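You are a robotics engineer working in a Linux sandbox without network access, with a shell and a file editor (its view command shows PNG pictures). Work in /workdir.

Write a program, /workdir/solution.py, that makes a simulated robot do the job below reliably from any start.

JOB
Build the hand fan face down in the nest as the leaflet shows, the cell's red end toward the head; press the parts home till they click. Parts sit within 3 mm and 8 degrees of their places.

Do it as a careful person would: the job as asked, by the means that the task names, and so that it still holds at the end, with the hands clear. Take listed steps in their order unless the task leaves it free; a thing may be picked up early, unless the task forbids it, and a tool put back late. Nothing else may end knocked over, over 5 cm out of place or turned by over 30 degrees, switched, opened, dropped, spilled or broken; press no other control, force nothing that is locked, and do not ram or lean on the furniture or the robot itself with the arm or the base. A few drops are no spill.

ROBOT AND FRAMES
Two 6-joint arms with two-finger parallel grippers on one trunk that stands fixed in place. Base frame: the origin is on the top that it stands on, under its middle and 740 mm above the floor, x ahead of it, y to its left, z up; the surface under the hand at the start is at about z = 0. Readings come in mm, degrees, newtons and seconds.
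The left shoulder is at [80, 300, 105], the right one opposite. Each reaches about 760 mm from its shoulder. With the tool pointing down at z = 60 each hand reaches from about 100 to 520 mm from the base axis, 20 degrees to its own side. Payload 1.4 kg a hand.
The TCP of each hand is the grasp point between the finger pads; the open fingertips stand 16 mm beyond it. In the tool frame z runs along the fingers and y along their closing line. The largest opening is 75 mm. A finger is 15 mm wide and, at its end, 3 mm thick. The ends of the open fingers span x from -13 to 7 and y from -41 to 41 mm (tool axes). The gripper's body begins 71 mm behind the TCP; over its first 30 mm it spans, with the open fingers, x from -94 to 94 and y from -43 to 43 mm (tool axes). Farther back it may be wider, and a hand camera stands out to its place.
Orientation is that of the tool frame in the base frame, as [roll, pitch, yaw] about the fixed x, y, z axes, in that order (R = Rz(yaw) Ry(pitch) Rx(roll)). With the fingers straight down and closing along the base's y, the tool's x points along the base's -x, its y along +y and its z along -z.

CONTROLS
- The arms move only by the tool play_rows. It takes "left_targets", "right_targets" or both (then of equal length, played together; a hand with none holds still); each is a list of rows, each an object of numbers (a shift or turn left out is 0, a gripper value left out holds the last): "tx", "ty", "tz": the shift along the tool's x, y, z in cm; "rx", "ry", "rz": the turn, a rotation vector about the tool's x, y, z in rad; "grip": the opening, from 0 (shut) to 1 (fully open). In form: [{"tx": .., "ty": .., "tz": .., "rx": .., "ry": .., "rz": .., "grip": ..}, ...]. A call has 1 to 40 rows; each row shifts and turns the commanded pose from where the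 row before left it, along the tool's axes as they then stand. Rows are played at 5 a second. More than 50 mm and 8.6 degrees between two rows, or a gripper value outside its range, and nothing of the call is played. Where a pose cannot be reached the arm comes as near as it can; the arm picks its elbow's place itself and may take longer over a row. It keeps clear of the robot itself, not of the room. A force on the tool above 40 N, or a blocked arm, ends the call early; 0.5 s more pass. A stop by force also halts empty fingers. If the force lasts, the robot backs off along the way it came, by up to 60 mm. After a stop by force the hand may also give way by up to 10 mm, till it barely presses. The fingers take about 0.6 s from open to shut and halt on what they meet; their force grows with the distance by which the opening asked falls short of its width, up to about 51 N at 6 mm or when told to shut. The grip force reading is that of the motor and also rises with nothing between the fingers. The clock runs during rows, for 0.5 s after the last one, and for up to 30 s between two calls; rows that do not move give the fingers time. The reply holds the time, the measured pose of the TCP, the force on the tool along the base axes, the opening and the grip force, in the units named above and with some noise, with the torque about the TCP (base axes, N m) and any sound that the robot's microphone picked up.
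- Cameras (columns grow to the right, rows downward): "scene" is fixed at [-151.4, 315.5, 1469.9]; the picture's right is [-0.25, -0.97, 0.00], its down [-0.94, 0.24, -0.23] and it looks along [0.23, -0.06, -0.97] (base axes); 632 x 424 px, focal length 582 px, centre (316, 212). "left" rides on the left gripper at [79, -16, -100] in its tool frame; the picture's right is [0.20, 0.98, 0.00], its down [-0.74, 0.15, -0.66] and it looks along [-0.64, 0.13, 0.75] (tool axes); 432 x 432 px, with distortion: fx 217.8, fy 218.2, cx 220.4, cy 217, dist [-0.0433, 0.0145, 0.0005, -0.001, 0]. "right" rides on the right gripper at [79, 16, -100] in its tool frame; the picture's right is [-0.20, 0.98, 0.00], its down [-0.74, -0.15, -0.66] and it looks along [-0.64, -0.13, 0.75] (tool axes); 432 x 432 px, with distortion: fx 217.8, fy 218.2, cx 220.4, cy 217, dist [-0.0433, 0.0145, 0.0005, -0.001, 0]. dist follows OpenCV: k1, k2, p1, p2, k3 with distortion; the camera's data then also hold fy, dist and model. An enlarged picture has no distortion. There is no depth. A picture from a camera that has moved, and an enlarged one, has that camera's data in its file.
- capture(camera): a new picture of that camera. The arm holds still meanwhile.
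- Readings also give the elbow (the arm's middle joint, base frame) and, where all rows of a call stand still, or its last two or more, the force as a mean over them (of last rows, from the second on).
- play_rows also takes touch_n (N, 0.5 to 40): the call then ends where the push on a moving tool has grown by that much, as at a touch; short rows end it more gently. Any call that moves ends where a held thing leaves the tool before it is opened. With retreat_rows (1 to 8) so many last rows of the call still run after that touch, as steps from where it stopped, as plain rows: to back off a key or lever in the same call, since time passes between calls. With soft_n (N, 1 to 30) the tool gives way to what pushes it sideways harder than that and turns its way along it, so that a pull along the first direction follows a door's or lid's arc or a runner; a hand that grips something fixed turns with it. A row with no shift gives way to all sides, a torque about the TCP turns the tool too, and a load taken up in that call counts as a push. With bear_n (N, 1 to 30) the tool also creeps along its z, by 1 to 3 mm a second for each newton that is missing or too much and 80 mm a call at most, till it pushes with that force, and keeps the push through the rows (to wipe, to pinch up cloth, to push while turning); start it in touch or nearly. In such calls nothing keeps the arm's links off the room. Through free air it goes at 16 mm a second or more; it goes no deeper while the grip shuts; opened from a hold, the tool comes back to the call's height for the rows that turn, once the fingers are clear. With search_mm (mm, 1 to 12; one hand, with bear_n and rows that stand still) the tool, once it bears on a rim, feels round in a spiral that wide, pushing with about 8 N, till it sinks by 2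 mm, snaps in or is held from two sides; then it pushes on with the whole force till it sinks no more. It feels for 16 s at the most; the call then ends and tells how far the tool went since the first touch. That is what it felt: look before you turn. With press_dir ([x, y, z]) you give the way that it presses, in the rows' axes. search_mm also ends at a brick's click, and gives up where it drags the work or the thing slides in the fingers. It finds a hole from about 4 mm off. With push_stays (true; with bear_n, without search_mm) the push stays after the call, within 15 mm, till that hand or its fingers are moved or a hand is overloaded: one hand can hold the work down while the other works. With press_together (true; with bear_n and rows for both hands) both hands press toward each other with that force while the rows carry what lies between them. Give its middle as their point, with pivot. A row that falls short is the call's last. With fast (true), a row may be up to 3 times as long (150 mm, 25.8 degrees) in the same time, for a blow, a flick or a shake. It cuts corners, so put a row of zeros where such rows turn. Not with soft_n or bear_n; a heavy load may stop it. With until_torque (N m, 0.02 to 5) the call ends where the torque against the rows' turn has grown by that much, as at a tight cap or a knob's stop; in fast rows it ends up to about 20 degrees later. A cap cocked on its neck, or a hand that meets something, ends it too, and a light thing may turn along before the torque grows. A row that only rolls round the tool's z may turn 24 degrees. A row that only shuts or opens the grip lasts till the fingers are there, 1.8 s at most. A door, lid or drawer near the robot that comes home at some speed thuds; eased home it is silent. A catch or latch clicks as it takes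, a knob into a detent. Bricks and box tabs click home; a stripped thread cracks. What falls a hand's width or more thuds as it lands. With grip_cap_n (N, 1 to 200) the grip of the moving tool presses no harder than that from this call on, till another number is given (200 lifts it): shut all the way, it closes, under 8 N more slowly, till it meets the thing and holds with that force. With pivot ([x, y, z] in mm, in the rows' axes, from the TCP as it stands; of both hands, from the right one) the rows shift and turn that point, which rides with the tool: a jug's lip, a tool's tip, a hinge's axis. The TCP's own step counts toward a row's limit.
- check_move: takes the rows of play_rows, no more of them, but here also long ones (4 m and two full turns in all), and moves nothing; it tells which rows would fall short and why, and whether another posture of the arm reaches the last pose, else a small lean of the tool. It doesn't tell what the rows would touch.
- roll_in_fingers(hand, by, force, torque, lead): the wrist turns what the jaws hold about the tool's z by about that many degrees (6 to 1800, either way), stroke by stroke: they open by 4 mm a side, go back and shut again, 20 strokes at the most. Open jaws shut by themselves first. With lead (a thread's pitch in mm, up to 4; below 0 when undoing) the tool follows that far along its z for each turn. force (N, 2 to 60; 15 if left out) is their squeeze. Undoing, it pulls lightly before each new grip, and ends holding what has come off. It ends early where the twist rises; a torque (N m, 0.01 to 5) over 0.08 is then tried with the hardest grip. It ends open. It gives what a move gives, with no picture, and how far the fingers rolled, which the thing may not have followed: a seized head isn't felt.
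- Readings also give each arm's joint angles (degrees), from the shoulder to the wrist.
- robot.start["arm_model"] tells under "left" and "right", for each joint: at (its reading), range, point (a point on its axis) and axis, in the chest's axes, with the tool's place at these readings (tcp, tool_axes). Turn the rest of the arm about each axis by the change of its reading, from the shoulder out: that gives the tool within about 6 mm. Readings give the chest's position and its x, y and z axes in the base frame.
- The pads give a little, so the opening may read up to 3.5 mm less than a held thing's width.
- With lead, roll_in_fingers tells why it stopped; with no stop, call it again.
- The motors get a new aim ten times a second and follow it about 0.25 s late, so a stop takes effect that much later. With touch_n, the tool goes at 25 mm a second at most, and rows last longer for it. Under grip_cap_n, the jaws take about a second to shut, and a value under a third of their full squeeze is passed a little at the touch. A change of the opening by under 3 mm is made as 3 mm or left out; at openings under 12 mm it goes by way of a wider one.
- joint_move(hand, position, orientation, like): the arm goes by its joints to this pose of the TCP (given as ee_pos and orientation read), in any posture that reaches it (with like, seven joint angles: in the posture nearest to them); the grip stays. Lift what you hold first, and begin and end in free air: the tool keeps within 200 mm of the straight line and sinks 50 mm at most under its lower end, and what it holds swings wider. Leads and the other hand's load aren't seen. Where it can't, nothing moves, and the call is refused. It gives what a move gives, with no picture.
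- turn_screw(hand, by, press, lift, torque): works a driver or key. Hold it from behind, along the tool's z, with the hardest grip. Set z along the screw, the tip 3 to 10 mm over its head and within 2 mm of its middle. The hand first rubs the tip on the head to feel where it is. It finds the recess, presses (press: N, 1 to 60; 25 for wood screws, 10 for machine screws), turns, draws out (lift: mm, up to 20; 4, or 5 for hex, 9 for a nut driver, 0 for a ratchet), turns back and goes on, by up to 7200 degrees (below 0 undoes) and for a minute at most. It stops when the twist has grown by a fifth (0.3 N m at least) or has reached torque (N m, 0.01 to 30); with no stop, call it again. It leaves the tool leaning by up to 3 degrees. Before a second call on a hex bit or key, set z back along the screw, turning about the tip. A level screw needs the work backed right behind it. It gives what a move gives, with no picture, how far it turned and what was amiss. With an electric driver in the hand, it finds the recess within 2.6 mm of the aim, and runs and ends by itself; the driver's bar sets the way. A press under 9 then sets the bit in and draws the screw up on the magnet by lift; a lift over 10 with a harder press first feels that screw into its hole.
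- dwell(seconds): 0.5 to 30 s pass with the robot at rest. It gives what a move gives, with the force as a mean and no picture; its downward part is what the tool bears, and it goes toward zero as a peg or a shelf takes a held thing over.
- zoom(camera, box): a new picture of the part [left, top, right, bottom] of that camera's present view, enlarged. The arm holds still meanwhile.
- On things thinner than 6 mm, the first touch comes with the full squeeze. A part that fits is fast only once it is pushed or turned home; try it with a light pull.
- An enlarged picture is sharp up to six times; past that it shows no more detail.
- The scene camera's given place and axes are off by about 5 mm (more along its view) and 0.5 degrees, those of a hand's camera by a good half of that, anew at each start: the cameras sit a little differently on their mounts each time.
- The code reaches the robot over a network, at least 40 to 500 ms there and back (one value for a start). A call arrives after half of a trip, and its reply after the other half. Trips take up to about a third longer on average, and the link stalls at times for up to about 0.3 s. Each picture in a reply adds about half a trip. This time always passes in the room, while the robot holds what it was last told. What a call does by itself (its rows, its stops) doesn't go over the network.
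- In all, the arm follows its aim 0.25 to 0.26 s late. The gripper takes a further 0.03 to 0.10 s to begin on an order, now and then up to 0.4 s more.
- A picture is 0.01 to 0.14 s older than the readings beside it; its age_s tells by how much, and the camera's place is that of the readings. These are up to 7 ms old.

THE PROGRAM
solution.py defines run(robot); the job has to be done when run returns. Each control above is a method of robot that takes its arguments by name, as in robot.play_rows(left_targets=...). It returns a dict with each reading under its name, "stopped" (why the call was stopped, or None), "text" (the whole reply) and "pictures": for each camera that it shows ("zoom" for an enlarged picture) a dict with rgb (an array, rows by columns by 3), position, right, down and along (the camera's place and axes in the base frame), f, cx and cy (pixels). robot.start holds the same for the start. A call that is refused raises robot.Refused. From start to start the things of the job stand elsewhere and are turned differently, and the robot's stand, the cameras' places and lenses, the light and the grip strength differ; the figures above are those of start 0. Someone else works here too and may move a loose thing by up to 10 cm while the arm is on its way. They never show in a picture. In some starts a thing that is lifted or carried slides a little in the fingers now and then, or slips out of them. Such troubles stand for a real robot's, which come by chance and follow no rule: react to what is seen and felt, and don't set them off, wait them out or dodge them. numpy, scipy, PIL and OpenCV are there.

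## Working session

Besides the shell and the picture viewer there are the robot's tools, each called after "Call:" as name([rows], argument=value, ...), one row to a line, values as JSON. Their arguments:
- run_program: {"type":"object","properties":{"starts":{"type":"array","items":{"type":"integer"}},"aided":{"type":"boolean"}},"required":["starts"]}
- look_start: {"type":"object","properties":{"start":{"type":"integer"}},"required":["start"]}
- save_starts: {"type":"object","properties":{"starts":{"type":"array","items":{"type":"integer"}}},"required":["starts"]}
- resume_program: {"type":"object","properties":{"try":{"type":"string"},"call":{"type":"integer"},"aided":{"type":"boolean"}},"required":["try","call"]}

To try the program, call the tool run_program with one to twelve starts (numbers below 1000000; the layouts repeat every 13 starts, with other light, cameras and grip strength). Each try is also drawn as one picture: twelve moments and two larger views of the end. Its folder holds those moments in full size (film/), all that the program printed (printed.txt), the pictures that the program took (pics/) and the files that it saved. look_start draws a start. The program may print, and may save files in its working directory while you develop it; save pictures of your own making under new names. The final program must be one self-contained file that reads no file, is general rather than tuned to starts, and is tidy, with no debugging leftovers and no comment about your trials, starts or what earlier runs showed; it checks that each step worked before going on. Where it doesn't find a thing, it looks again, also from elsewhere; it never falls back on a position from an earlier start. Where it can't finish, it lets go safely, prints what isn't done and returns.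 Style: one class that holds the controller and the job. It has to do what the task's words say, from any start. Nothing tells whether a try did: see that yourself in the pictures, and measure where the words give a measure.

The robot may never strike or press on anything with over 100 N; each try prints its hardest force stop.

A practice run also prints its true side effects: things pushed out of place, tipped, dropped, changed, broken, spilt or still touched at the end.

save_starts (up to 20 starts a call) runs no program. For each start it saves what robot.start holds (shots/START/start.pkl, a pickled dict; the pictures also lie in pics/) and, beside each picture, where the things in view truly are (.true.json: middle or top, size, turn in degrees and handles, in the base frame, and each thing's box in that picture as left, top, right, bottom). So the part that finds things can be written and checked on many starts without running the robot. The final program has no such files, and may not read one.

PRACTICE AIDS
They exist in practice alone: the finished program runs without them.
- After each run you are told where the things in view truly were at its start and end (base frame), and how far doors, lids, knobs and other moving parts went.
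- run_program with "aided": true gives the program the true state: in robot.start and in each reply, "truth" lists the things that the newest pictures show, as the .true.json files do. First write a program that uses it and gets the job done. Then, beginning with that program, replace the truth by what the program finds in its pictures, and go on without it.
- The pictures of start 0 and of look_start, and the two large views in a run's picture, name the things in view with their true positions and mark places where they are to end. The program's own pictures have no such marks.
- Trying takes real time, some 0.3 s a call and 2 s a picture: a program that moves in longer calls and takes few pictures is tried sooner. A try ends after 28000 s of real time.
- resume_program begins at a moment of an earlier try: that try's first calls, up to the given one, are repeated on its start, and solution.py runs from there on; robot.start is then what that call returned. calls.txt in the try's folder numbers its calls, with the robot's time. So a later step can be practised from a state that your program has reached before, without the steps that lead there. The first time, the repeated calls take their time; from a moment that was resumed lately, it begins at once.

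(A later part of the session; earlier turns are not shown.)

Call:
run_program(starts=[49,50,51,52,53,54,55,56,57,58,59,60])

```text
start 49: the program ran to its end; ended at 1087 s after 797 calls; force stops 0; side effects: none; picture: runs/055_start49/film.png
truly, at the start (base frame, mm): front housing middle [118.0, 449.0, 13.0], turned 109.0 degrees; ceramic cooler tile middle [233.0, 354.0, 16.0], turned -102.0 degrees; round grille middle [103.0, -86.0, 6.0], turned -134.0 degrees; copper heat sink middle [367.0, 259.0, 5.0], turned 162.0 degrees; small rotor middle [138.0, 228.0, 8.0], turned -99.0 degrees; bare frame middle [327.0, 497.0, 9.0], turned 142.0 degrees; driver board middle [222.0, 305.0, 19.0], turned -102.0 degrees; banded cell middle [446.0, 93.0, 9.0], turned 20.0 degrees; cell clamp middle [270.0, 64.0, 6.0], turned -24.0 degrees; wire loop middle [210.0, 257.0, 16.0], turned -102.0 degrees; open back shell middle [350.0, 8.0, 17.0], turned -13.0 degrees; trim ring middle [300.0, -186.0, 5.0], turned 157.0 degrees; parts pallet middle [222.0, 305.0, 8.0], turned -102.0 degrees; carton of trim rings middle [599.0, -345.0, 55.0], turned -88.0 degrees; hand fan leaflet middle [592.0, 180.0, 133.0], turned -87.0 degrees; carton of rotors middle [593.0, -155.0, 85.0], turned -89.0 degrees
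truly, at the end (base frame, mm): front housing middle [334.0, 174.0, 23.0], turned -92.0 degrees; round grille middle [334.0, 174.0, 67.0], turned 5.0 degrees; copper heat sink middle [334.0, 174.0, 24.0], turned 179.0 degrees; small rotor middle [334.0, 174.0, 46.0], turned -157.0 degrees; bare frame middle [282.0, 174.0, 32.0], turned -90.0 degrees; banded cell middle [247.0, 175.0, 34.0], turned -90.0 degrees; wire loop middle [194.0, 174.0, 34.0], turned -89.0 degrees; open back shell middle [283.0, 174.0, 45.0], turned -90.0 degrees; trim ring middle [334.0, 174.0, 70.0], turned 141.0 degrees; parts pallet middle [222.0, 307.0, 8.0], turned -102.0 degrees
13 built

start 50: the program ran to its end; ended at 1136 s after 805 calls; force stops 0; side effects: none; picture: runs/055_start50/film.png
truly, at the start (base frame, mm): front housing middle [439.0, 216.0, 13.0], turned -7.0 degrees; ceramic cooler tile middle [186.0, 427.0, 16.0], turned -88.0 degrees; round grille middle [135.0, 9.0, 6.0], turned -172.0 degrees; copper heat sink middle [246.0, 263.0, 5.0], turned -56.0 degrees; small motor middle [120.0, 234.0, 8.0], turned -175.0 degrees; small rotor middle [280.0, 344.0, 8.0], turned 137.0 degrees; bare frame middle [382.0, 417.0, 9.0], turned 7.0 degrees; driver board middle [187.0, 377.0, 19.0], turned -88.0 degrees; banded cell middle [332.0, 264.0, 9.0], turned 24.0 degrees; cell clamp middle [211.0, -151.0, 6.0], turned -110.0 degrees; wire loop middle [188.0, 327.0, 16.0], turned -88.0 degrees; open back shell middle [389.0, 43.0, 17.0], turned -13.0 degrees; trim ring middle [139.0, 114.0, 5.0], turned -117.0 degrees; carton of trim rings middle [599.0, -345.0, 55.0], turned -88.0 degrees; hand fan leaflet middle [604.0, 189.0, 133.0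], turned -87.0 degrees; carton of rotors middle [593.0, -155.0, 85.0], turned -89.0 degrees
truly, at the end (base frame, mm): front housing middle [332.0, 175.0, 23.0], turned -89.0 degrees; round grille middle [333.0, 174.0, 67.0], turned -126.0 degrees; copper heat sink middle [332.0, 175.0, 24.0], turned -1.0 degrees; small rotor middle [332.0, 175.0, 46.0], turned 132.0 degrees; bare frame middle [281.0, 175.0, 32.0], turned -90.0 degrees; banded cell middle [246.0, 175.0, 34.0], turned -90.0 degrees; wire loop middle [193.0, 175.0, 34.0], turned -90.0 degrees; open back shell middle [282.0, 174.0, 45.0], turned -90.0 degrees; trim ring middle [332.0, 175.0, 70.0], turned -40.0 degrees; parts pallet middle [187.0, 376.0, 8.0], turned -88.0 degrees
13 built

start 51: the program ran to its end; ended at 1151 s after 875 calls; force stops 0; side effects: none; picture: runs/055_start51/film.png
truly, at the start (base frame, mm): front housing middle [267.0, 520.0, 13.0], turned -61.0 degrees; ceramic cooler tile middle [175.0, 423.0, 16.0], turned -71.0 degrees; round grille middle [187.0, 65.0, 6.0], turned -134.0 degrees; copper heat sink middle [430.0, 269.0, 5.0], turned -170.0 degrees; small motor middle [89.0, 179.0, 8.0], turned 52.0 degrees; small rotor middle [164.0, 248.0, 8.0], turned -164.0 degrees; bare frame middle [318.0, 348.0, 9.0], turned 164.0 degrees; banded cell middle [281.0, 75.0, 9.0], turned 115.0 degrees; cell clamp middle [397.0, 204.0, 6.0], turned 77.0 degrees; wire loop middle [206.0, 328.0, 16.0], turned -71.0 degrees; open back shell middle [391.0, 53.0, 17.0], turned 7.0 degrees; trim ring middle [286.0, -179.0, 5.0], turned 127.0 degrees; hand fan leaflet middle [581.0, 179.0, 133.0], turned -83.0 degrees; carton of trim rings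 middle [599.0, -345.0, 55.0], turned -88.0 degrees; carton of rotors middle [593.0, -155.0, 85.0], turned -89.0 degrees; parts pallet middle [191.0, 376.0, 8.0], turned -71.0 degrees
truly, at the end (base frame, mm): front housing middle [334.0, 175.0, 23.0], turned -90.0 degrees; round grille middle [334.0, 175.0, 67.0], turned -103.0 degrees; copper heat sink middle [334.0, 175.0, 24.0], turned -90.0 degrees; small rotor middle [334.0, 175.0, 46.0], turned 133.0 degrees; bare frame middle [282.0, 175.0, 32.0], turned -90.0 degrees; cell clamp middle [249.0, 175.0, 39.0], turned 90.0 degrees; wire loop middle [194.0, 175.0, 34.0], turned -89.0 degrees; open back shell middle [283.0, 175.0, 45.0], turned -90.0 degrees; trim ring middle [334.0, 175.0, 70.0], turned -177.0 degrees; parts pallet middle [191.0, 376.0, 8.0], turned -71.0 degrees
13 built

start 52: the program ran to its end; ended at 384 s after 230 calls; force stops 0; side effects: none; picture: runs/055_start52/film.png
truly, at the start (base frame, mm): front housing middle [170.0, 53.0, 13.0], turned 150.0 degrees; round grille middle [347.0, -78.0, 6.0], turned -148.0 degrees; copper heat sink middle [240.0, 85.0, 5.0], turned -90.0 degrees; small motor middle [113.0, 460.0, 8.0], turned 155.0 degrees; bare frame middle [156.0, 598.0, 9.0], turned 15.0 degrees; driver board middle [204.0, 374.0, 19.0], turned -123.0 degrees; banded cell middle [186.0, -61.0, 9.0], turned -150.0 degrees; cell clamp middle [383.0, 266.0, 6.0], turned -99.0 degrees; wire loop middle [176.0, 332.0, 16.0], turned -123.0 degrees; open back shell middle [348.0, 109.0, 17.0], turned 19.0 degrees; trim ring middle [9.0, 130.0, 5.0], turned -63.0 degrees; hand fan leaflet middle [548.0, 235.0, 133.0], turned -87.0 degrees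; carton of trim rings middle [549.0, -295.0, 55.0], turned -88.0 degrees; parts pallet middle [204.0, 374.0, 8.0], turned -123.0 degrees; carton of rotors middle [543.0, -105.0, 85.0], turned -89.0 degrees; carton of drums middle [543.0, -525.0, 55.0], turned -92.0 degrees
truly, at the end (base frame, mm): front housing middle [284.0, 225.0, 23.0], turned -91.0 degrees; round grille middle [347.0, -78.0, 6.0], turned -148.0 degrees; copper heat sink middle [284.0, 225.0, 24.0], turned 0.0 degrees; small motor middle [110.0, 381.0, 8.0], turned 170.0 degrees; small rotor middle [300.0, 564.0, 8.0], turned 158.0 degrees; driver board middle [204.0, 374.0, 19.0], turned -123.0 degrees; banded cell middle [186.0, -61.0, 9.0], turned -150.0 degrees; cell clamp middle [383.0, 266.0, 6.0], turned -99.0 degrees; wire loop middle [176.0, 332.0, 16.0], turned -123.0 degrees; open back shell middle [348.0, 109.0, 17.0], turned 19.0 degrees; trim ring middle [9.0, 130.0, 5.0], turned -63.0 degrees; parts pallet middle [204.0, 374.0, 8.0], turned -123.0 degrees; carton of back shells middle [549.0, 555.0, 70.0], turned -91.0 degrees
3 built

start 53: the program ran to its end; ended at 1376 s after 930 calls; force stops 0; side effects: none; picture: runs/055_start53/film.png
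truly, at the start (base frame, mm): front housing middle [273.0, 90.0, 13.0], turned 67.0 degrees; ceramic cooler tile middle [145.0, 71.0, 16.0], turned -98.0 degrees; round grille middle [126.0, -474.0, 6.0], turned -7.0 degrees; copper heat sink middle [19.0, -120.0, 5.0], turned -89.0 degrees; small motor middle [401.0, -26.0, 8.0], turned 152.0 degrees; small rotor middle [121.0, 194.0, 8.0], turned -113.0 degrees; bare frame middle [264.0, -62.0, 9.0], turned -177.0 degrees; driver board middle [138.0, 22.0, 19.0], turned -98.0 degrees; banded cell middle [403.0, -300.0, 9.0], turned 166.0 degrees; cell clamp middle [205.0, -106.0, 6.0], turned 104.0 degrees; wire loop middle [130.0, -28.0, 16.0], turned -98.0 degrees; open back shell middle [324.0, -346.0, 17.0], turned -13.0 degrees; trim ring middle [236.0, -511.0, 5.0], turned 38.0 degrees; carton of front housings middle [543.0, 345.0, 55.0], turned -92.0 degrees; carton of back shells middle [549.0, 155.0, 70.0], turned -91.0 degrees; hand fan leaflet middle [564.0, -159.0, 133.0], turned -90.0 degrees
truly, at the end (base frame, mm): front housing middle [282.0, -175.0, 23.0], turned -91.0 degrees; round grille middle [282.0, -175.0, 67.0], turned 95.0 degrees; small rotor middle [282.0, -175.0, 46.0], turned -166.0 degrees; bare frame middle [231.0, -175.0, 32.0], turned -90.0 degrees; wire loop middle [143.0, -175.0, 34.0], turned -91.0 degrees; open back shell middle [232.0, -175.0, 45.0], turned -90.0 degrees; trim ring middle [282.0, -175.0, 70.0], turned 111.0 degrees; carton of rotors middle [543.0, -505.0, 85.0], turned -89.0 degrees
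13 built

start 54: the program ran to its end; ended at 1155 s after 780 calls; force stops 0; side effects: none; picture: runs/055_start54/film.png
truly, at the start (base frame, mm): front housing middle [341.0, 389.0, 13.0], turned 106.0 degrees; ceramic cooler tile middle [225.0, 390.0, 16.0], turned -108.0 degrees; round grille middle [252.0, 92.0, 6.0], turned -128.0 degrees; copper heat sink middle [318.0, 485.0, 5.0], turned 26.0 degrees; small motor middle [343.0, 288.0, 8.0], turned 60.0 degrees; small rotor middle [380.0, 551.0, 8.0], turned -149.0 degrees; bare frame middle [132.0, 525.0, 9.0], turned 148.0 degrees; driver board middle [210.0, 342.0, 19.0], turned -108.0 degrees; banded cell middle [128.0, 80.0, 9.0], turned 13.0 degrees; cell clamp middle [212.0, -17.0, 6.0], turned 92.0 degrees; open back shell middle [352.0, 11.0, 17.0], turned 5.0 degrees; trim ring middle [352.0, -136.0, 5.0], turned 7.0 degrees; hand fan leaflet middle [521.0, 188.0, 133.0], turned -91.0 degrees; carton of trim rings middle [599.0, -345.0, 55.0], turned -88.0 degrees; parts pallet middle [210.0, 342.0, 8.0], turned -108.0 degrees; carton of rotors middle [593.0, -155.0, 85.0], turned -89.0 degrees
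truly, at the end (base frame, mm): front housing middle [332.0, 176.0, 23.0], turned -91.0 degrees; round grille middle [332.0, 176.0, 67.0], turned -20.0 degrees; copper heat sink middle [332.0, 176.0, 24.0], turned 0.0 degrees; small motor middle [332.0, 176.0, 34.0], turned -14.0 degrees; small rotor middle [332.0, 176.0, 46.0], turned 75.0 degrees; bare frame middle [281.0, 176.0, 32.0], turned -90.0 degrees; driver board middle [291.0, 176.0, 37.0], turned -90.0 degrees; open back shell middle [282.0, 176.0, 45.0], turned -90.0 degrees; trim ring middle [332.0, 176.0, 70.0], turned -42.0 degrees; parts pallet middle [210.0, 342.0, 8.0], turned -108.0 degrees
13 built

start 55: the program ran to its end; ended at 1123 s after 748 calls; force stops 0; side effects: none; picture: runs/055_start55/film.png
truly, at the start (base frame, mm): front housing middle [244.0, 163.0, 13.0], turned -133.0 degrees; ceramic cooler tile middle [159.0, 25.0, 16.0], turned -97.0 degrees; round grille middle [261.0, -462.0, 6.0], turned -124.0 degrees; copper heat sink middle [221.0, 91.0, 5.0], turned 69.0 degrees; small motor middle [30.0, 94.0, 8.0], turned 12.0 degrees; small rotor middle [94.0, 150.0, 8.0], turned -131.0 degrees; bare frame middle [365.0, 14.0, 9.0], turned 13.0 degrees; driver board middle [153.0, -25.0, 19.0], turned -97.0 degrees; banded cell middle [380.0, -218.0, 9.0], turned -144.0 degrees; cell clamp middle [237.0, -306.0, 6.0], turned -132.0 degrees; wire loop middle [146.0, -75.0, 16.0], turned -97.0 degrees; open back shell middle [363.0, -361.0, 17.0], turned -2.0 degrees; trim ring middle [122.0, -544.0, 5.0], turned 36.0 degrees; carton of front housings middle [543.0, 345.0, 55.0], turned -92.0 degrees; hand fan leaflet middle [550.0, -183.0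, 133.0], turned -86.0 degrees; carton of back shells middle [549.0, 155.0, 70.0], turned -91.0 degrees
truly, at the end (base frame, mm): front housing middle [283.0, -176.0, 23.0], turned -92.0 degrees; round grille middle [283.0, -176.0, 67.0], turned -49.0 degrees; copper heat sink middle [283.0, -176.0, 24.0], turned -92.0 degrees; small motor middle [283.0, -176.0, 34.0], turned 32.0 degrees; small rotor middle [283.0, -176.0, 46.0], turned -97.0 degrees; bare frame middle [232.0, -175.0, 32.0], turned -90.0 degrees; wire loop middle [143.0, -175.0, 34.0], turned -90.0 degrees; open back shell middle [233.0, -175.0, 45.0], turned -91.0 degrees; trim ring middle [283.0, -176.0, 70.0], turned 143.0 degrees; carton of rotors middle [543.0, -505.0, 85.0], turned -89.0 degrees
13 built

start 56: the program ran to its end; ended at 1418 s after 961 calls; force stops 0; side effects: none; picture: runs/055_start56/film.png
truly, at the start (base frame, mm): front housing middle [407.0, 360.0, 13.0], turned -135.0 degrees; ceramic cooler tile middle [287.0, 256.0, 16.0], turned -111.0 degrees; round grille middle [244.0, -67.0, 6.0], turned 102.0 degrees; copper heat sink middle [362.0, 254.0, 5.0], turned 164.0 degrees; small motor middle [183.0, 139.0, 8.0], turned -59.0 degrees; small rotor middle [375.0, 161.0, 8.0], turned -95.0 degrees; bare frame middle [169.0, 447.0, 9.0], turned 87.0 degrees; driver board middle [269.0, 209.0, 19.0], turned -111.0 degrees; banded cell middle [353.0, -254.0, 9.0], turned 88.0 degrees; cell clamp middle [406.0, -132.0, 6.0], turned -76.0 degrees; wire loop middle [251.0, 163.0, 16.0], turned -111.0 degrees; open back shell middle [385.0, -4.0, 17.0], turned -26.0 degrees; trim ring middle [84.0, -76.0, 5.0], turned 68.0 degrees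; parts pallet middle [269.0, 209.0, 8.0], turned -111.0 degrees; carton of rotors middle [593.0, -255.0, 85.0], turned -89.0 degrees; carton of back shells middle [599.0, 405.0, 70.0], turned -91.0 degrees
truly, at the end (base frame, mm): front housing middle [334.0, 75.0, 23.0], turned -90.0 degrees; round grille middle [333.0, 75.0, 67.0], turned 57.0 degrees; copper heat sink middle [334.0, 75.0, 24.0], turned 180.0 degrees; small rotor middle [334.0, 75.0, 46.0], turned -171.0 degrees; bare frame middle [282.0, 75.0, 32.0], turned -90.0 degrees; driver board middle [292.0, 75.0, 37.0], turned -89.0 degrees; wire loop middle [194.0, 75.0, 34.0], turned -89.0 degrees; open back shell middle [284.0, 75.0, 45.0], turned -89.0 degrees; trim ring middle [334.0, 75.0, 70.0], turned -95.0 degrees; parts pallet middle [269.0, 209.0, 8.0], turned -111.0 degrees
13 built

start 57: the program ran to its end; ended at 1177 s after 780 calls; force stops 0; side effects: none; picture: runs/055_start57/film.png
truly, at the start (base frame, mm): front housing middle [280.0, 80.0, 13.0], turned -155.0 degrees; round grille middle [188.0, 36.0, 6.0], turned -30.0 degrees; copper heat sink middle [375.0, 290.0, 5.0], turned -134.0 degrees; small motor middle [396.0, 190.0, 8.0], turned 122.0 degrees; small rotor middle [316.0, 284.0, 8.0], turned -62.0 degrees; bare frame middle [407.0, 482.0, 9.0], turned 159.0 degrees; driver board middle [280.0, 406.0, 19.0], turned -105.0 degrees; banded cell middle [249.0, 261.0, 9.0], turned 0.0 degrees; cell clamp middle [35.0, 129.0, 6.0], turned 171.0 degrees; wire loop middle [266.0, 358.0, 16.0], turned -105.0 degrees; open back shell middle [425.0, -9.0, 17.0], turned 7.0 degrees; trim ring middle [118.0, -157.0, 5.0], turned 151.0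 degrees; parts pallet middle [280.0, 406.0, 8.0], turned -105.0 degrees; carton of trim rings middle [599.0, -345.0, 55.0], turned -88.0 degrees; hand fan leaflet middle [604.0, 160.0, 133.0], turned -91.0 degrees; carton of rotors middle [593.0, -155.0, 85.0], turned -89.0 degrees
truly, at the end (base frame, mm): front housing middle [333.0, 176.0, 23.0], turned -91.0 degrees; round grille middle [333.0, 175.0, 67.0], turned 24.0 degrees; copper heat sink middle [333.0, 176.0, 24.0], turned -90.0 degrees; small motor middle [333.0, 176.0, 34.0], turned -33.0 degrees; small rotor middle [333.0, 176.0, 46.0], turned -83.0 degrees; bare frame middle [281.0, 176.0, 32.0], turned -90.0 degrees; driver board middle [291.0, 176.0, 37.0], turned -90.0 degrees; wire loop middle [193.0, 175.0, 34.0], turned -90.0 degrees; open back shell middle [282.0, 176.0, 45.0], turned -90.0 degrees; trim ring middle [333.0, 176.0, 70.0], turned 91.0 degrees; parts pallet middle [280.0, 406.0, 8.0], turned -105.0 degrees
13 built

start 58: the program ran to its end; ended at 1205 s after 676 calls; force stops 0; side effects: none; picture: runs/055_start58/film.png
truly, at the start (base frame, mm): front housing middle [52.0, 450.0, 13.0], turned 28.0 degrees; ceramic cooler tile middle [292.0, 411.0, 16.0], turned -106.0 degrees; round grille middle [96.0, 81.0, 6.0], turned -5.0 degrees; copper heat sink middle [397.0, 285.0, 5.0], turned 141.0 degrees; small motor middle [153.0, 247.0, 8.0], turned -16.0 degrees; small rotor middle [192.0, 500.0, 8.0], turned -48.0 degrees; bare frame middle [237.0, 26.0, 9.0], turned -159.0 degrees; driver board middle [278.0, 363.0, 19.0], turned -106.0 degrees; banded cell middle [114.0, 187.0, 9.0], turned -114.0 degrees; cell clamp middle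 [119.0, -80.0, 6.0], turned -72.0 degrees; wire loop middle [263.0, 315.0, 16.0], turned -106.0 degrees; open back shell middle [400.0, 26.0, 17.0], turned 9.0 degrees; trim ring middle [253.0, -127.0, 5.0], turned -68.0 degrees; parts pallet middle [278.0, 363.0, 8.0], turned -106.0 degrees; carton of trim rings middle [599.0, -345.0, 55.0], turned -88.0 degrees; hand fan leaflet middle [586.0, 170.0, 133.0], turned -86.0 degrees
truly, at the end (base frame, mm): front housing middle [333.0, 174.0, 23.0], turned -90.0 degrees; ceramic cooler tile middle [333.0, 174.0, 18.0], turned -90.0 degrees; round grille middle [333.0, 174.0, 67.0], turned 41.0 degrees; copper heat sink middle [333.0, 174.0, 24.0], turned -179.0 degrees; small rotor middle [333.0, 174.0, 46.0], turned -155.0 degrees; bare frame middle [281.0, 175.0, 32.0], turned -90.0 degrees; driver board middle [291.0, 175.0, 37.0], turned -90.0 degrees; wire loop middle [193.0, 175.0, 34.0], turned -89.0 degrees; open back shell middle [283.0, 175.0, 45.0], turned -90.0 degrees; trim ring middle [333.0, 174.0, 70.0], turned 79.0 degrees; parts pallet middle [278.0, 363.0, 8.0], turned -106.0 degrees
13 built

start 59: the program ran to its end; ended at 997 s after 754 calls; force stops 0; side effects: none; picture: runs/055_start59/film.png
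truly, at the start (base frame, mm): front housing middle [421.0, 240.0, 13.0], turned -33.0 degrees; ceramic cooler tile middle [189.0, 441.0, 16.0], turned -74.0 degrees; round grille middle [195.0, 95.0, 6.0], turned -89.0 degrees; copper heat sink middle [307.0, 85.0, 5.0], turned -11.0 degrees; small motor middle [84.0, 151.0, 8.0], turned 99.0 degrees; small rotor middle [281.0, 558.0, 8.0], turned -63.0 degrees; bare frame middle [362.0, 401.0, 9.0], turned 118.0 degrees; driver board middle [202.0, 393.0, 19.0], turned -74.0 degrees; banded cell middle [25.0, 151.0, 9.0], turned -158.0 degrees; cell clamp middle [229.0, -147.0, 6.0], turned 178.0 degrees; wire loop middle [215.0, 345.0, 16.0], turned -74.0 degrees; open back shell middle [392.0, 49.0, 17.0], turned 12.0 degrees; trim ring middle [277.0, -28.0, 5.0], turned 143.0 degrees; carton of trim rings middle [599.0, -345.0, 55.0], turned -88.0 degrees; hand fan leaflet middle [587.0, 169.0, 133.0], turned -92.0 degrees; carton of rotors middle [593.0, -155.0, 85.0], turned -89.0 degrees
truly, at the end (base frame, mm): front housing middle [333.0, 175.0, 23.0], turned -89.0 degrees; round grille middle [333.0, 175.0, 67.0], turned -63.0 degrees; copper heat sink middle [333.0, 175.0, 24.0], turned 91.0 degrees; small rotor middle [333.0, 175.0, 46.0], turned -156.0 degrees; bare frame middle [281.0, 175.0, 32.0], turned -90.0 degrees; wire loop middle [193.0, 175.0, 34.0], turned -91.0 degrees; open back shell middle [283.0, 175.0, 45.0], turned -90.0 degrees; trim ring middle [333.0, 175.0, 70.0], turned 174.0 degrees; parts pallet middle [202.0, 392.0, 8.0], turned -75.0 degrees
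13 built

start 60: the program ran to its end; ended at 1451 s after 1043 calls; force stops 0; side effects: none; picture: runs/055_start60/film.png
truly, at the start (base frame, mm): front housing middle [97.0, 91.0, 13.0], turned -4.0 degrees; ceramic cooler tile middle [245.0, 384.0, 16.0], turned -100.0 degrees; round grille middle [255.0, -115.0, 6.0], turned 69.0 degrees; copper heat sink middle [421.0, 420.0, 5.0], turned -37.0 degrees; small motor middle [368.0, 389.0, 8.0], turned -45.0 degrees; small rotor middle [259.0, 463.0, 8.0], turned -82.0 degrees; bare frame middle [357.0, 277.0, 9.0], turned -161.0 degrees; driver board middle [237.0, 335.0, 19.0], turned -100.0 degrees; banded cell middle [137.0, 369.0, 9.0], turned -79.0 degrees; cell clamp middle [155.0, 180.0, 6.0], turned 83.0 degrees; wire loop middle [227.0, 286.0, 16.0], turned -100.0 degrees; open back shell middle [296.0, 45.0, 17.0], turned -25.0 degrees; trim ring middle [345.0, -123.0, 5.0], turned -17.0 degrees; parts pallet middle [237.0, 335.0, 8.0], turned -100.0 degrees; hand fan leaflet middle [573.0, 178.0, 133.0], turned -90.0 degrees; carton of trim rings middle [599.0, -345.0, 55.0], turned -88.0 degrees
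truly, at the end (base frame, mm): front housing middle [333.0, 176.0, 23.0], turned -89.0 degrees; round grille middle [333.0, 176.0, 67.0], turned -2.0 degrees; copper heat sink middle [333.0, 176.0, 24.0], turned 90.0 degrees; small motor middle [333.0, 176.0, 34.0], turned -41.0 degrees; small rotor middle [333.0, 176.0, 46.0], turned -154.0 degrees; bare frame middle [282.0, 176.0, 32.0], turned -90.0 degrees; wire loop middle [193.0, 175.0, 34.0], turned -89.0 degrees; open back shell middle [283.0, 176.0, 45.0], turned -90.0 degrees; trim ring middle [333.0, 176.0, 70.0], turned 41.0 degrees; parts pallet middle [237.0, 335.0, 8.0], turned -100.0 degrees
13 built
```

```bash
cd /workdir; python3 dev/sm.py runs/055_* | sed -E 's/\[[^]]*\]//g' | sed -E 's/(<<[^>]*>> )\1+/\1+ /g' | cut -c1-900; awk '/built heat sink/{f=1} f' runs/055_start52/log.txt | grep -vE "settle" | cut -c1-200 | head -50
```

```text
## runs/055_start49  t 1649 cpu 159
ready@51: | surveyed@107: | housing@141: Dl L1 | tile@176: Dl L6 | sink@212: Dl L2* P14 | motor@274: Rl SLID Dl L1* P14 | rotor@318: Dl {#278  left hand out of reach, approached as far as the arm can: row 2 (row 2: the arm would meet the robot's body; short by 4.0 mm and 0.0 degrees)} L3* P14 | frame@379: Rl Dl L1* P19 | board@424: Dl L1* P14 | cell@492: Rl Dl L5* P9 | clamp@543: Dl SLID L1* P14 | loop@597: Dl {#547  left hand out of reach, approached as far as the arm can: row 1 (row 1: the arm would meet the robot's body; short by 13.0 mm and 1.0 degrees)} {#549  left hand out of reach, approached as far as the arm can: row 1 (row 1: the arm would meet the robot's body; short by 4.0 mm and 3.0 degrees)} L2* P19 | shell@670: Rr Dl L1* P19 | grille@716: Dl L-1 P9 | ring@796: Rr Dl SLID L3 L2* P19 | !!The fan is built.
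## runs/055_start50  t 1673 cpu 140
ready@51: | surveyed@105: | housing@143: Dl L1 | tile@169: Dl L4 | sink@213: Dl L1* P19 | motor@305: Rl(0.29) Rl Dl L2* P14 | rotor@342: Dl L2* P19 | frame@395: Dl L0* P24 | board@450: Dl L1* P14 | cell@503: Dl L6* P9 | clamp@573: Rr Dl L1* P14 | loop@654: Dl(0.22) L2 P24* P19 | shell@732: Dl L3 P24 P29* P19 | grille@761: Dl L0 | ring@804: Dl L2* P24 | !!The fan is built.
## runs/055_start51  t 1771 cpu 154
ready@51: | surveyed@106: | housing@133: Dl L0 | tile@164: Dl L5 | sink@215: Dl L0* P19 | motor@288: Rl(0.22) Rl Dl L2* P14 | rotor@341: Dl L7 L2* P14 | frame@389: Dl L1* P19 | board@551: Dl L3 L3 L4 L4 L5 L4 Dl L2* P14 | cell@595: Dl L6* P9 | clamp@653: Rl Dl L1* P14 | loop@701: Dl L3* P19 | shell@780: Rr Dl L2* P24 | grille@815: Dl L0 | ring@874: Rr Dl L2* P24 | !!The fan is built.
## runs/055_start52  t 587 cpu 64
ready@51: | surveyed@112: | housing@145: Dl L1 | tile@170: Dl L5 | sink@209: Dl L1* P14 | Rl nosight <<the motor is no longer where it was>> <<no grasp reaches the motor>> + !!Stopped: no grasp reaches the motor. !!Not built in: motor, rotor, frame, driver board, cell, cell clamp, wire loop, back shell, grille, trim ring.
## runs/055_start53  t 2039 cpu 212
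ready@51: | surveyed@109: | housing@148: Dr L1 | tile@183: Dr L6 | sink@221: Dr L2* P14 | motor@310: Rr Rl nosight <<the motor is no longer where it was>> Rr Dr L2* P14 | rotor@376: Rl Dr L2* P14 | frame@437: Rl Dr L1* P19 | board@482: Dr L2* P14 | cell@538: Rr Dr L5* P9 | clamp@594: Rr Dr L-0* P14 | loop@762: Dr L2 P24 P29 P29 L3 P24* P14 | shell@847: Dr L1 P24 P29* P19 | grille@879: Dr L0 | ring@929: Dr L2* P19 | !!The fan is built.
## runs/055_start54  t 1673 cpu 141
ready@51: | surveyed@108: | housing@162: Rl Dl L1 | tile@195: Dl L6 | sink@237: Dl L1* P19 | motor@312: Rl Rl Dl L2* P14 | rotor@353: Dl L2* P14 | frame@430: Rl Dl L1* P19 | board@472: Dl L2* P14 | cell@536: Rl Dl L6* P9 | clamp@566: Dl L1* P19 | loop@611: Dl L3 P24* | shell@674: Rr Dl L1* P19 | grille@705: Dl nosight <<the grille is no longer where it was>> Dl L0 | ring@779: Rr Dl L2 P24* P19 | !!The fan is built.
## runs/055_start55  t 1742 cpu 148
ready@51: | surveyed@110: | housing@146: Dr L1 | tile@177: Dr L4 | sink@221: Dr L1* P19 | motor@299: Rr Rr Dr L2* P14 | rotor@345: Dr L2* P19 | frame@391: Dr L0* P24 | board@440: Dr L1* P14 | cell@489: Dr L5* P9 | clamp@522: Dr L0* P14 | loop@618: Dr L3 L3 P24 P29* | shell@673: Dr L2* P24 | grille@704: Dr L1 | ring@747: Dr L1* P19 | !!The fan is built.
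## runs/055_start56  t 2198 cpu 169
ready@51: | surveyed@107: | housing@177: Rl Dl L8 L2 | tile@211: Dl L5 | sink@258: Dl L1* P19 | motor@352: Rl Rl Dl L7 L2* P9 | rotor@405: Dl L6* L-0 | frame@457: Dl L0* P19 | board@504: Dl L1* P14 | cell@575: Rr Dl L5* P9 | clamp@633: Rr Dl L1* P14 | loop@787: Dl L2 P24 P29 P29 L3* P19 | shell@841: Dl L3* P24 | grille@881: Dl L-1 | ring@960: Dl L2 ASKEW L2* P19 | !!The fan is built.
## runs/055_start57  t 1696 cpu 137
ready@51: | surveyed@108: | housing@141: Dl L1 | tile@172: Dl L5 | sink@217: Dl L1* P14 | motor@301: Rl Rr Dl L2* P14 | rotor@351: Dl L1* P14 | frame@420: Rl Dl L1* P19 | board@453: Dl L1* P14 | cell@496: Dl L5* P9 | clamp@549: Rl Dl L1* P14 | loop@603: Dl L2* P19 | shell@662: Rl Dl L1* P19 | grille@740: Dl nosight <<the grille is no longer where it was>> Dl L-0 P9 P9 P9 | ring@779: Dl L1* P19 | !!The fan is built.
## runs/055_start58  t 1755 cpu 138
ready@51: | surveyed@81: | housing@115: Dl L1 | tile@144: Dl L5 | sink@183: Dl(0.37) L1* P19 | motor@266: Rr(0.26) Dl nosight <<the motor is no longer where it was>> Dl L1* P14 | rotor@305: Dl L1* P14 | frame@345: Dl L1* P19 | board@387: Dl L1* P14 | cell@430: Dl SLID L5* P9 | clamp@466: Dl L1* P19 | loop@521: Dl L2* P19 | shell@595: Rr Dl L2* P24 | grille@629: Dl L0 | ring@675: Dl L1* P19 | !!The fan is built.
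## runs/055_start59  t 1548 cpu 131
ready@51: | surveyed@111: | housing@153: Dl L1 | tile@188: Dl L5 | sink@233: Dl L1* P19 | motor@300: Rl(0.36) Dl L1* P14 | rotor@349: Dl L2* P19 | frame@419: Rl Dl L1* P24 | board@462: Dl L1* P14 | cell@503: Dl L5* P9 | clamp@559: Rr Dl L1* P14 | loop@603: Dl L2* P19 | shell@681: Rl Dl L1* P24 | grille@712: Dl L0 | ring@753: Dl L1* P24 | !!The fan is built.
## runs/055_start60  t 2198 cpu 212
ready@51: | surveyed@107: | housing@156: Dl(0.23) nosight <<the front housing is no longer where it was>> Dl L1 | tile@192: Dl L4 | sink@258: Rl {#209 stopped in row 37 (left hand): the held thing left the tool; the commanded pose is now the measured one stopped in row 37 (left hand): the held t} <<the heat sink slipped out of the fingers>> Dl L1* P19 | motor@314: Rl Dl L1* P14 | rotor@359: Dl L2* P14 | frame@401: Dl L1* P19 | board@451: Dl L1* P19 | cell@591: Rl Dl L5 ASKEW L5 ASKEW L5* P9 | clamp@638: Rl Dl L0* P14 | loop@893: Dl L2 P24 P29 P29 L3 P24 P29 P29 L3* P19 | shell@945: Dl L1* P24 | grille@981: Dl L1 | ring@1042: Rr Dl L1* P24 | !!The fan is built.
== checkpoint 209 built heat sink t 539 cpu 57
plan motor left relay 0.53 31
  sight failed 0.0
TROUBLE the motor is no longer where it was
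== checkpoint 212 trouble t 547 cpu 58
doubt [100.14 451.73   8.  ] 50
doubt [180.14 451.73   8.  ] 50
doubt [100.14 531.73   8.  ] 50
doubt [ 20.14 451.73   8.  ] 50
  blob [ 16.21 385.87   8.  ] 16.3
doubt [100.14 371.73   8.  ] 50
  blob [102.55 382.22   8.  ] 8.0
    motor 0.71 1.00 0.90 z0.3
found motor [ 97.35 373.99   7.6 ] 170 2.16
TROUBLE no grasp reaches the motor
== checkpoint 229 trouble t 584 cpu 62
TROUBLE no grasp reaches the motor
== checkpoint 229 trouble t 585 cpu 63
TROUBLE no grasp reaches the motor
== checkpoint 229 trouble t 585 cpu 63
TROUBLE no grasp reaches the motor
== checkpoint 229 trouble t 586 cpu 63
TROUBLE no grasp reaches the motor
== checkpoint 229 trouble t 586 cpu 64
TROUBLE no grasp reaches the motor
== checkpoint 229 trouble t 587 cpu 64
TROUBLE no grasp reaches the motor
== checkpoint 229 trouble t 587 cpu 64
Stopped: no grasp reaches the motor.
Not built in: motor, rotor, frame, driver board, cell, cell clamp, wire loop, back shell, grille, trim ring.
```

```bash
cd /workdir && ls && cat mk && wc -l src/*
```

```text
__pycache__
dev
mk
pics
runs
shots
solution.py
src
start0
tmp
#!/bin/sh
# mk body.py : dev build (with #D lines, devlib, body).  mk : final build
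cd /workdir
if [ -n "$1" ]; then cat src/[a-y]_*.py dev/devlib.py $1 > solution.py; else cat src/[a-z]_*.py | grep -v '#D$' > solution.py; fi
python3 -m py_compile solution.py && echo built
   148 src/a_geo.py
   298 src/b_vis.py
   220 src/c_models.py
   179 src/d_arm.py
   482 src/e_job.py
   210 src/f_find.py
   115 src/g_plan.py
   399 src/h_move.py
     4 src/z_run.py
  2055 total
```

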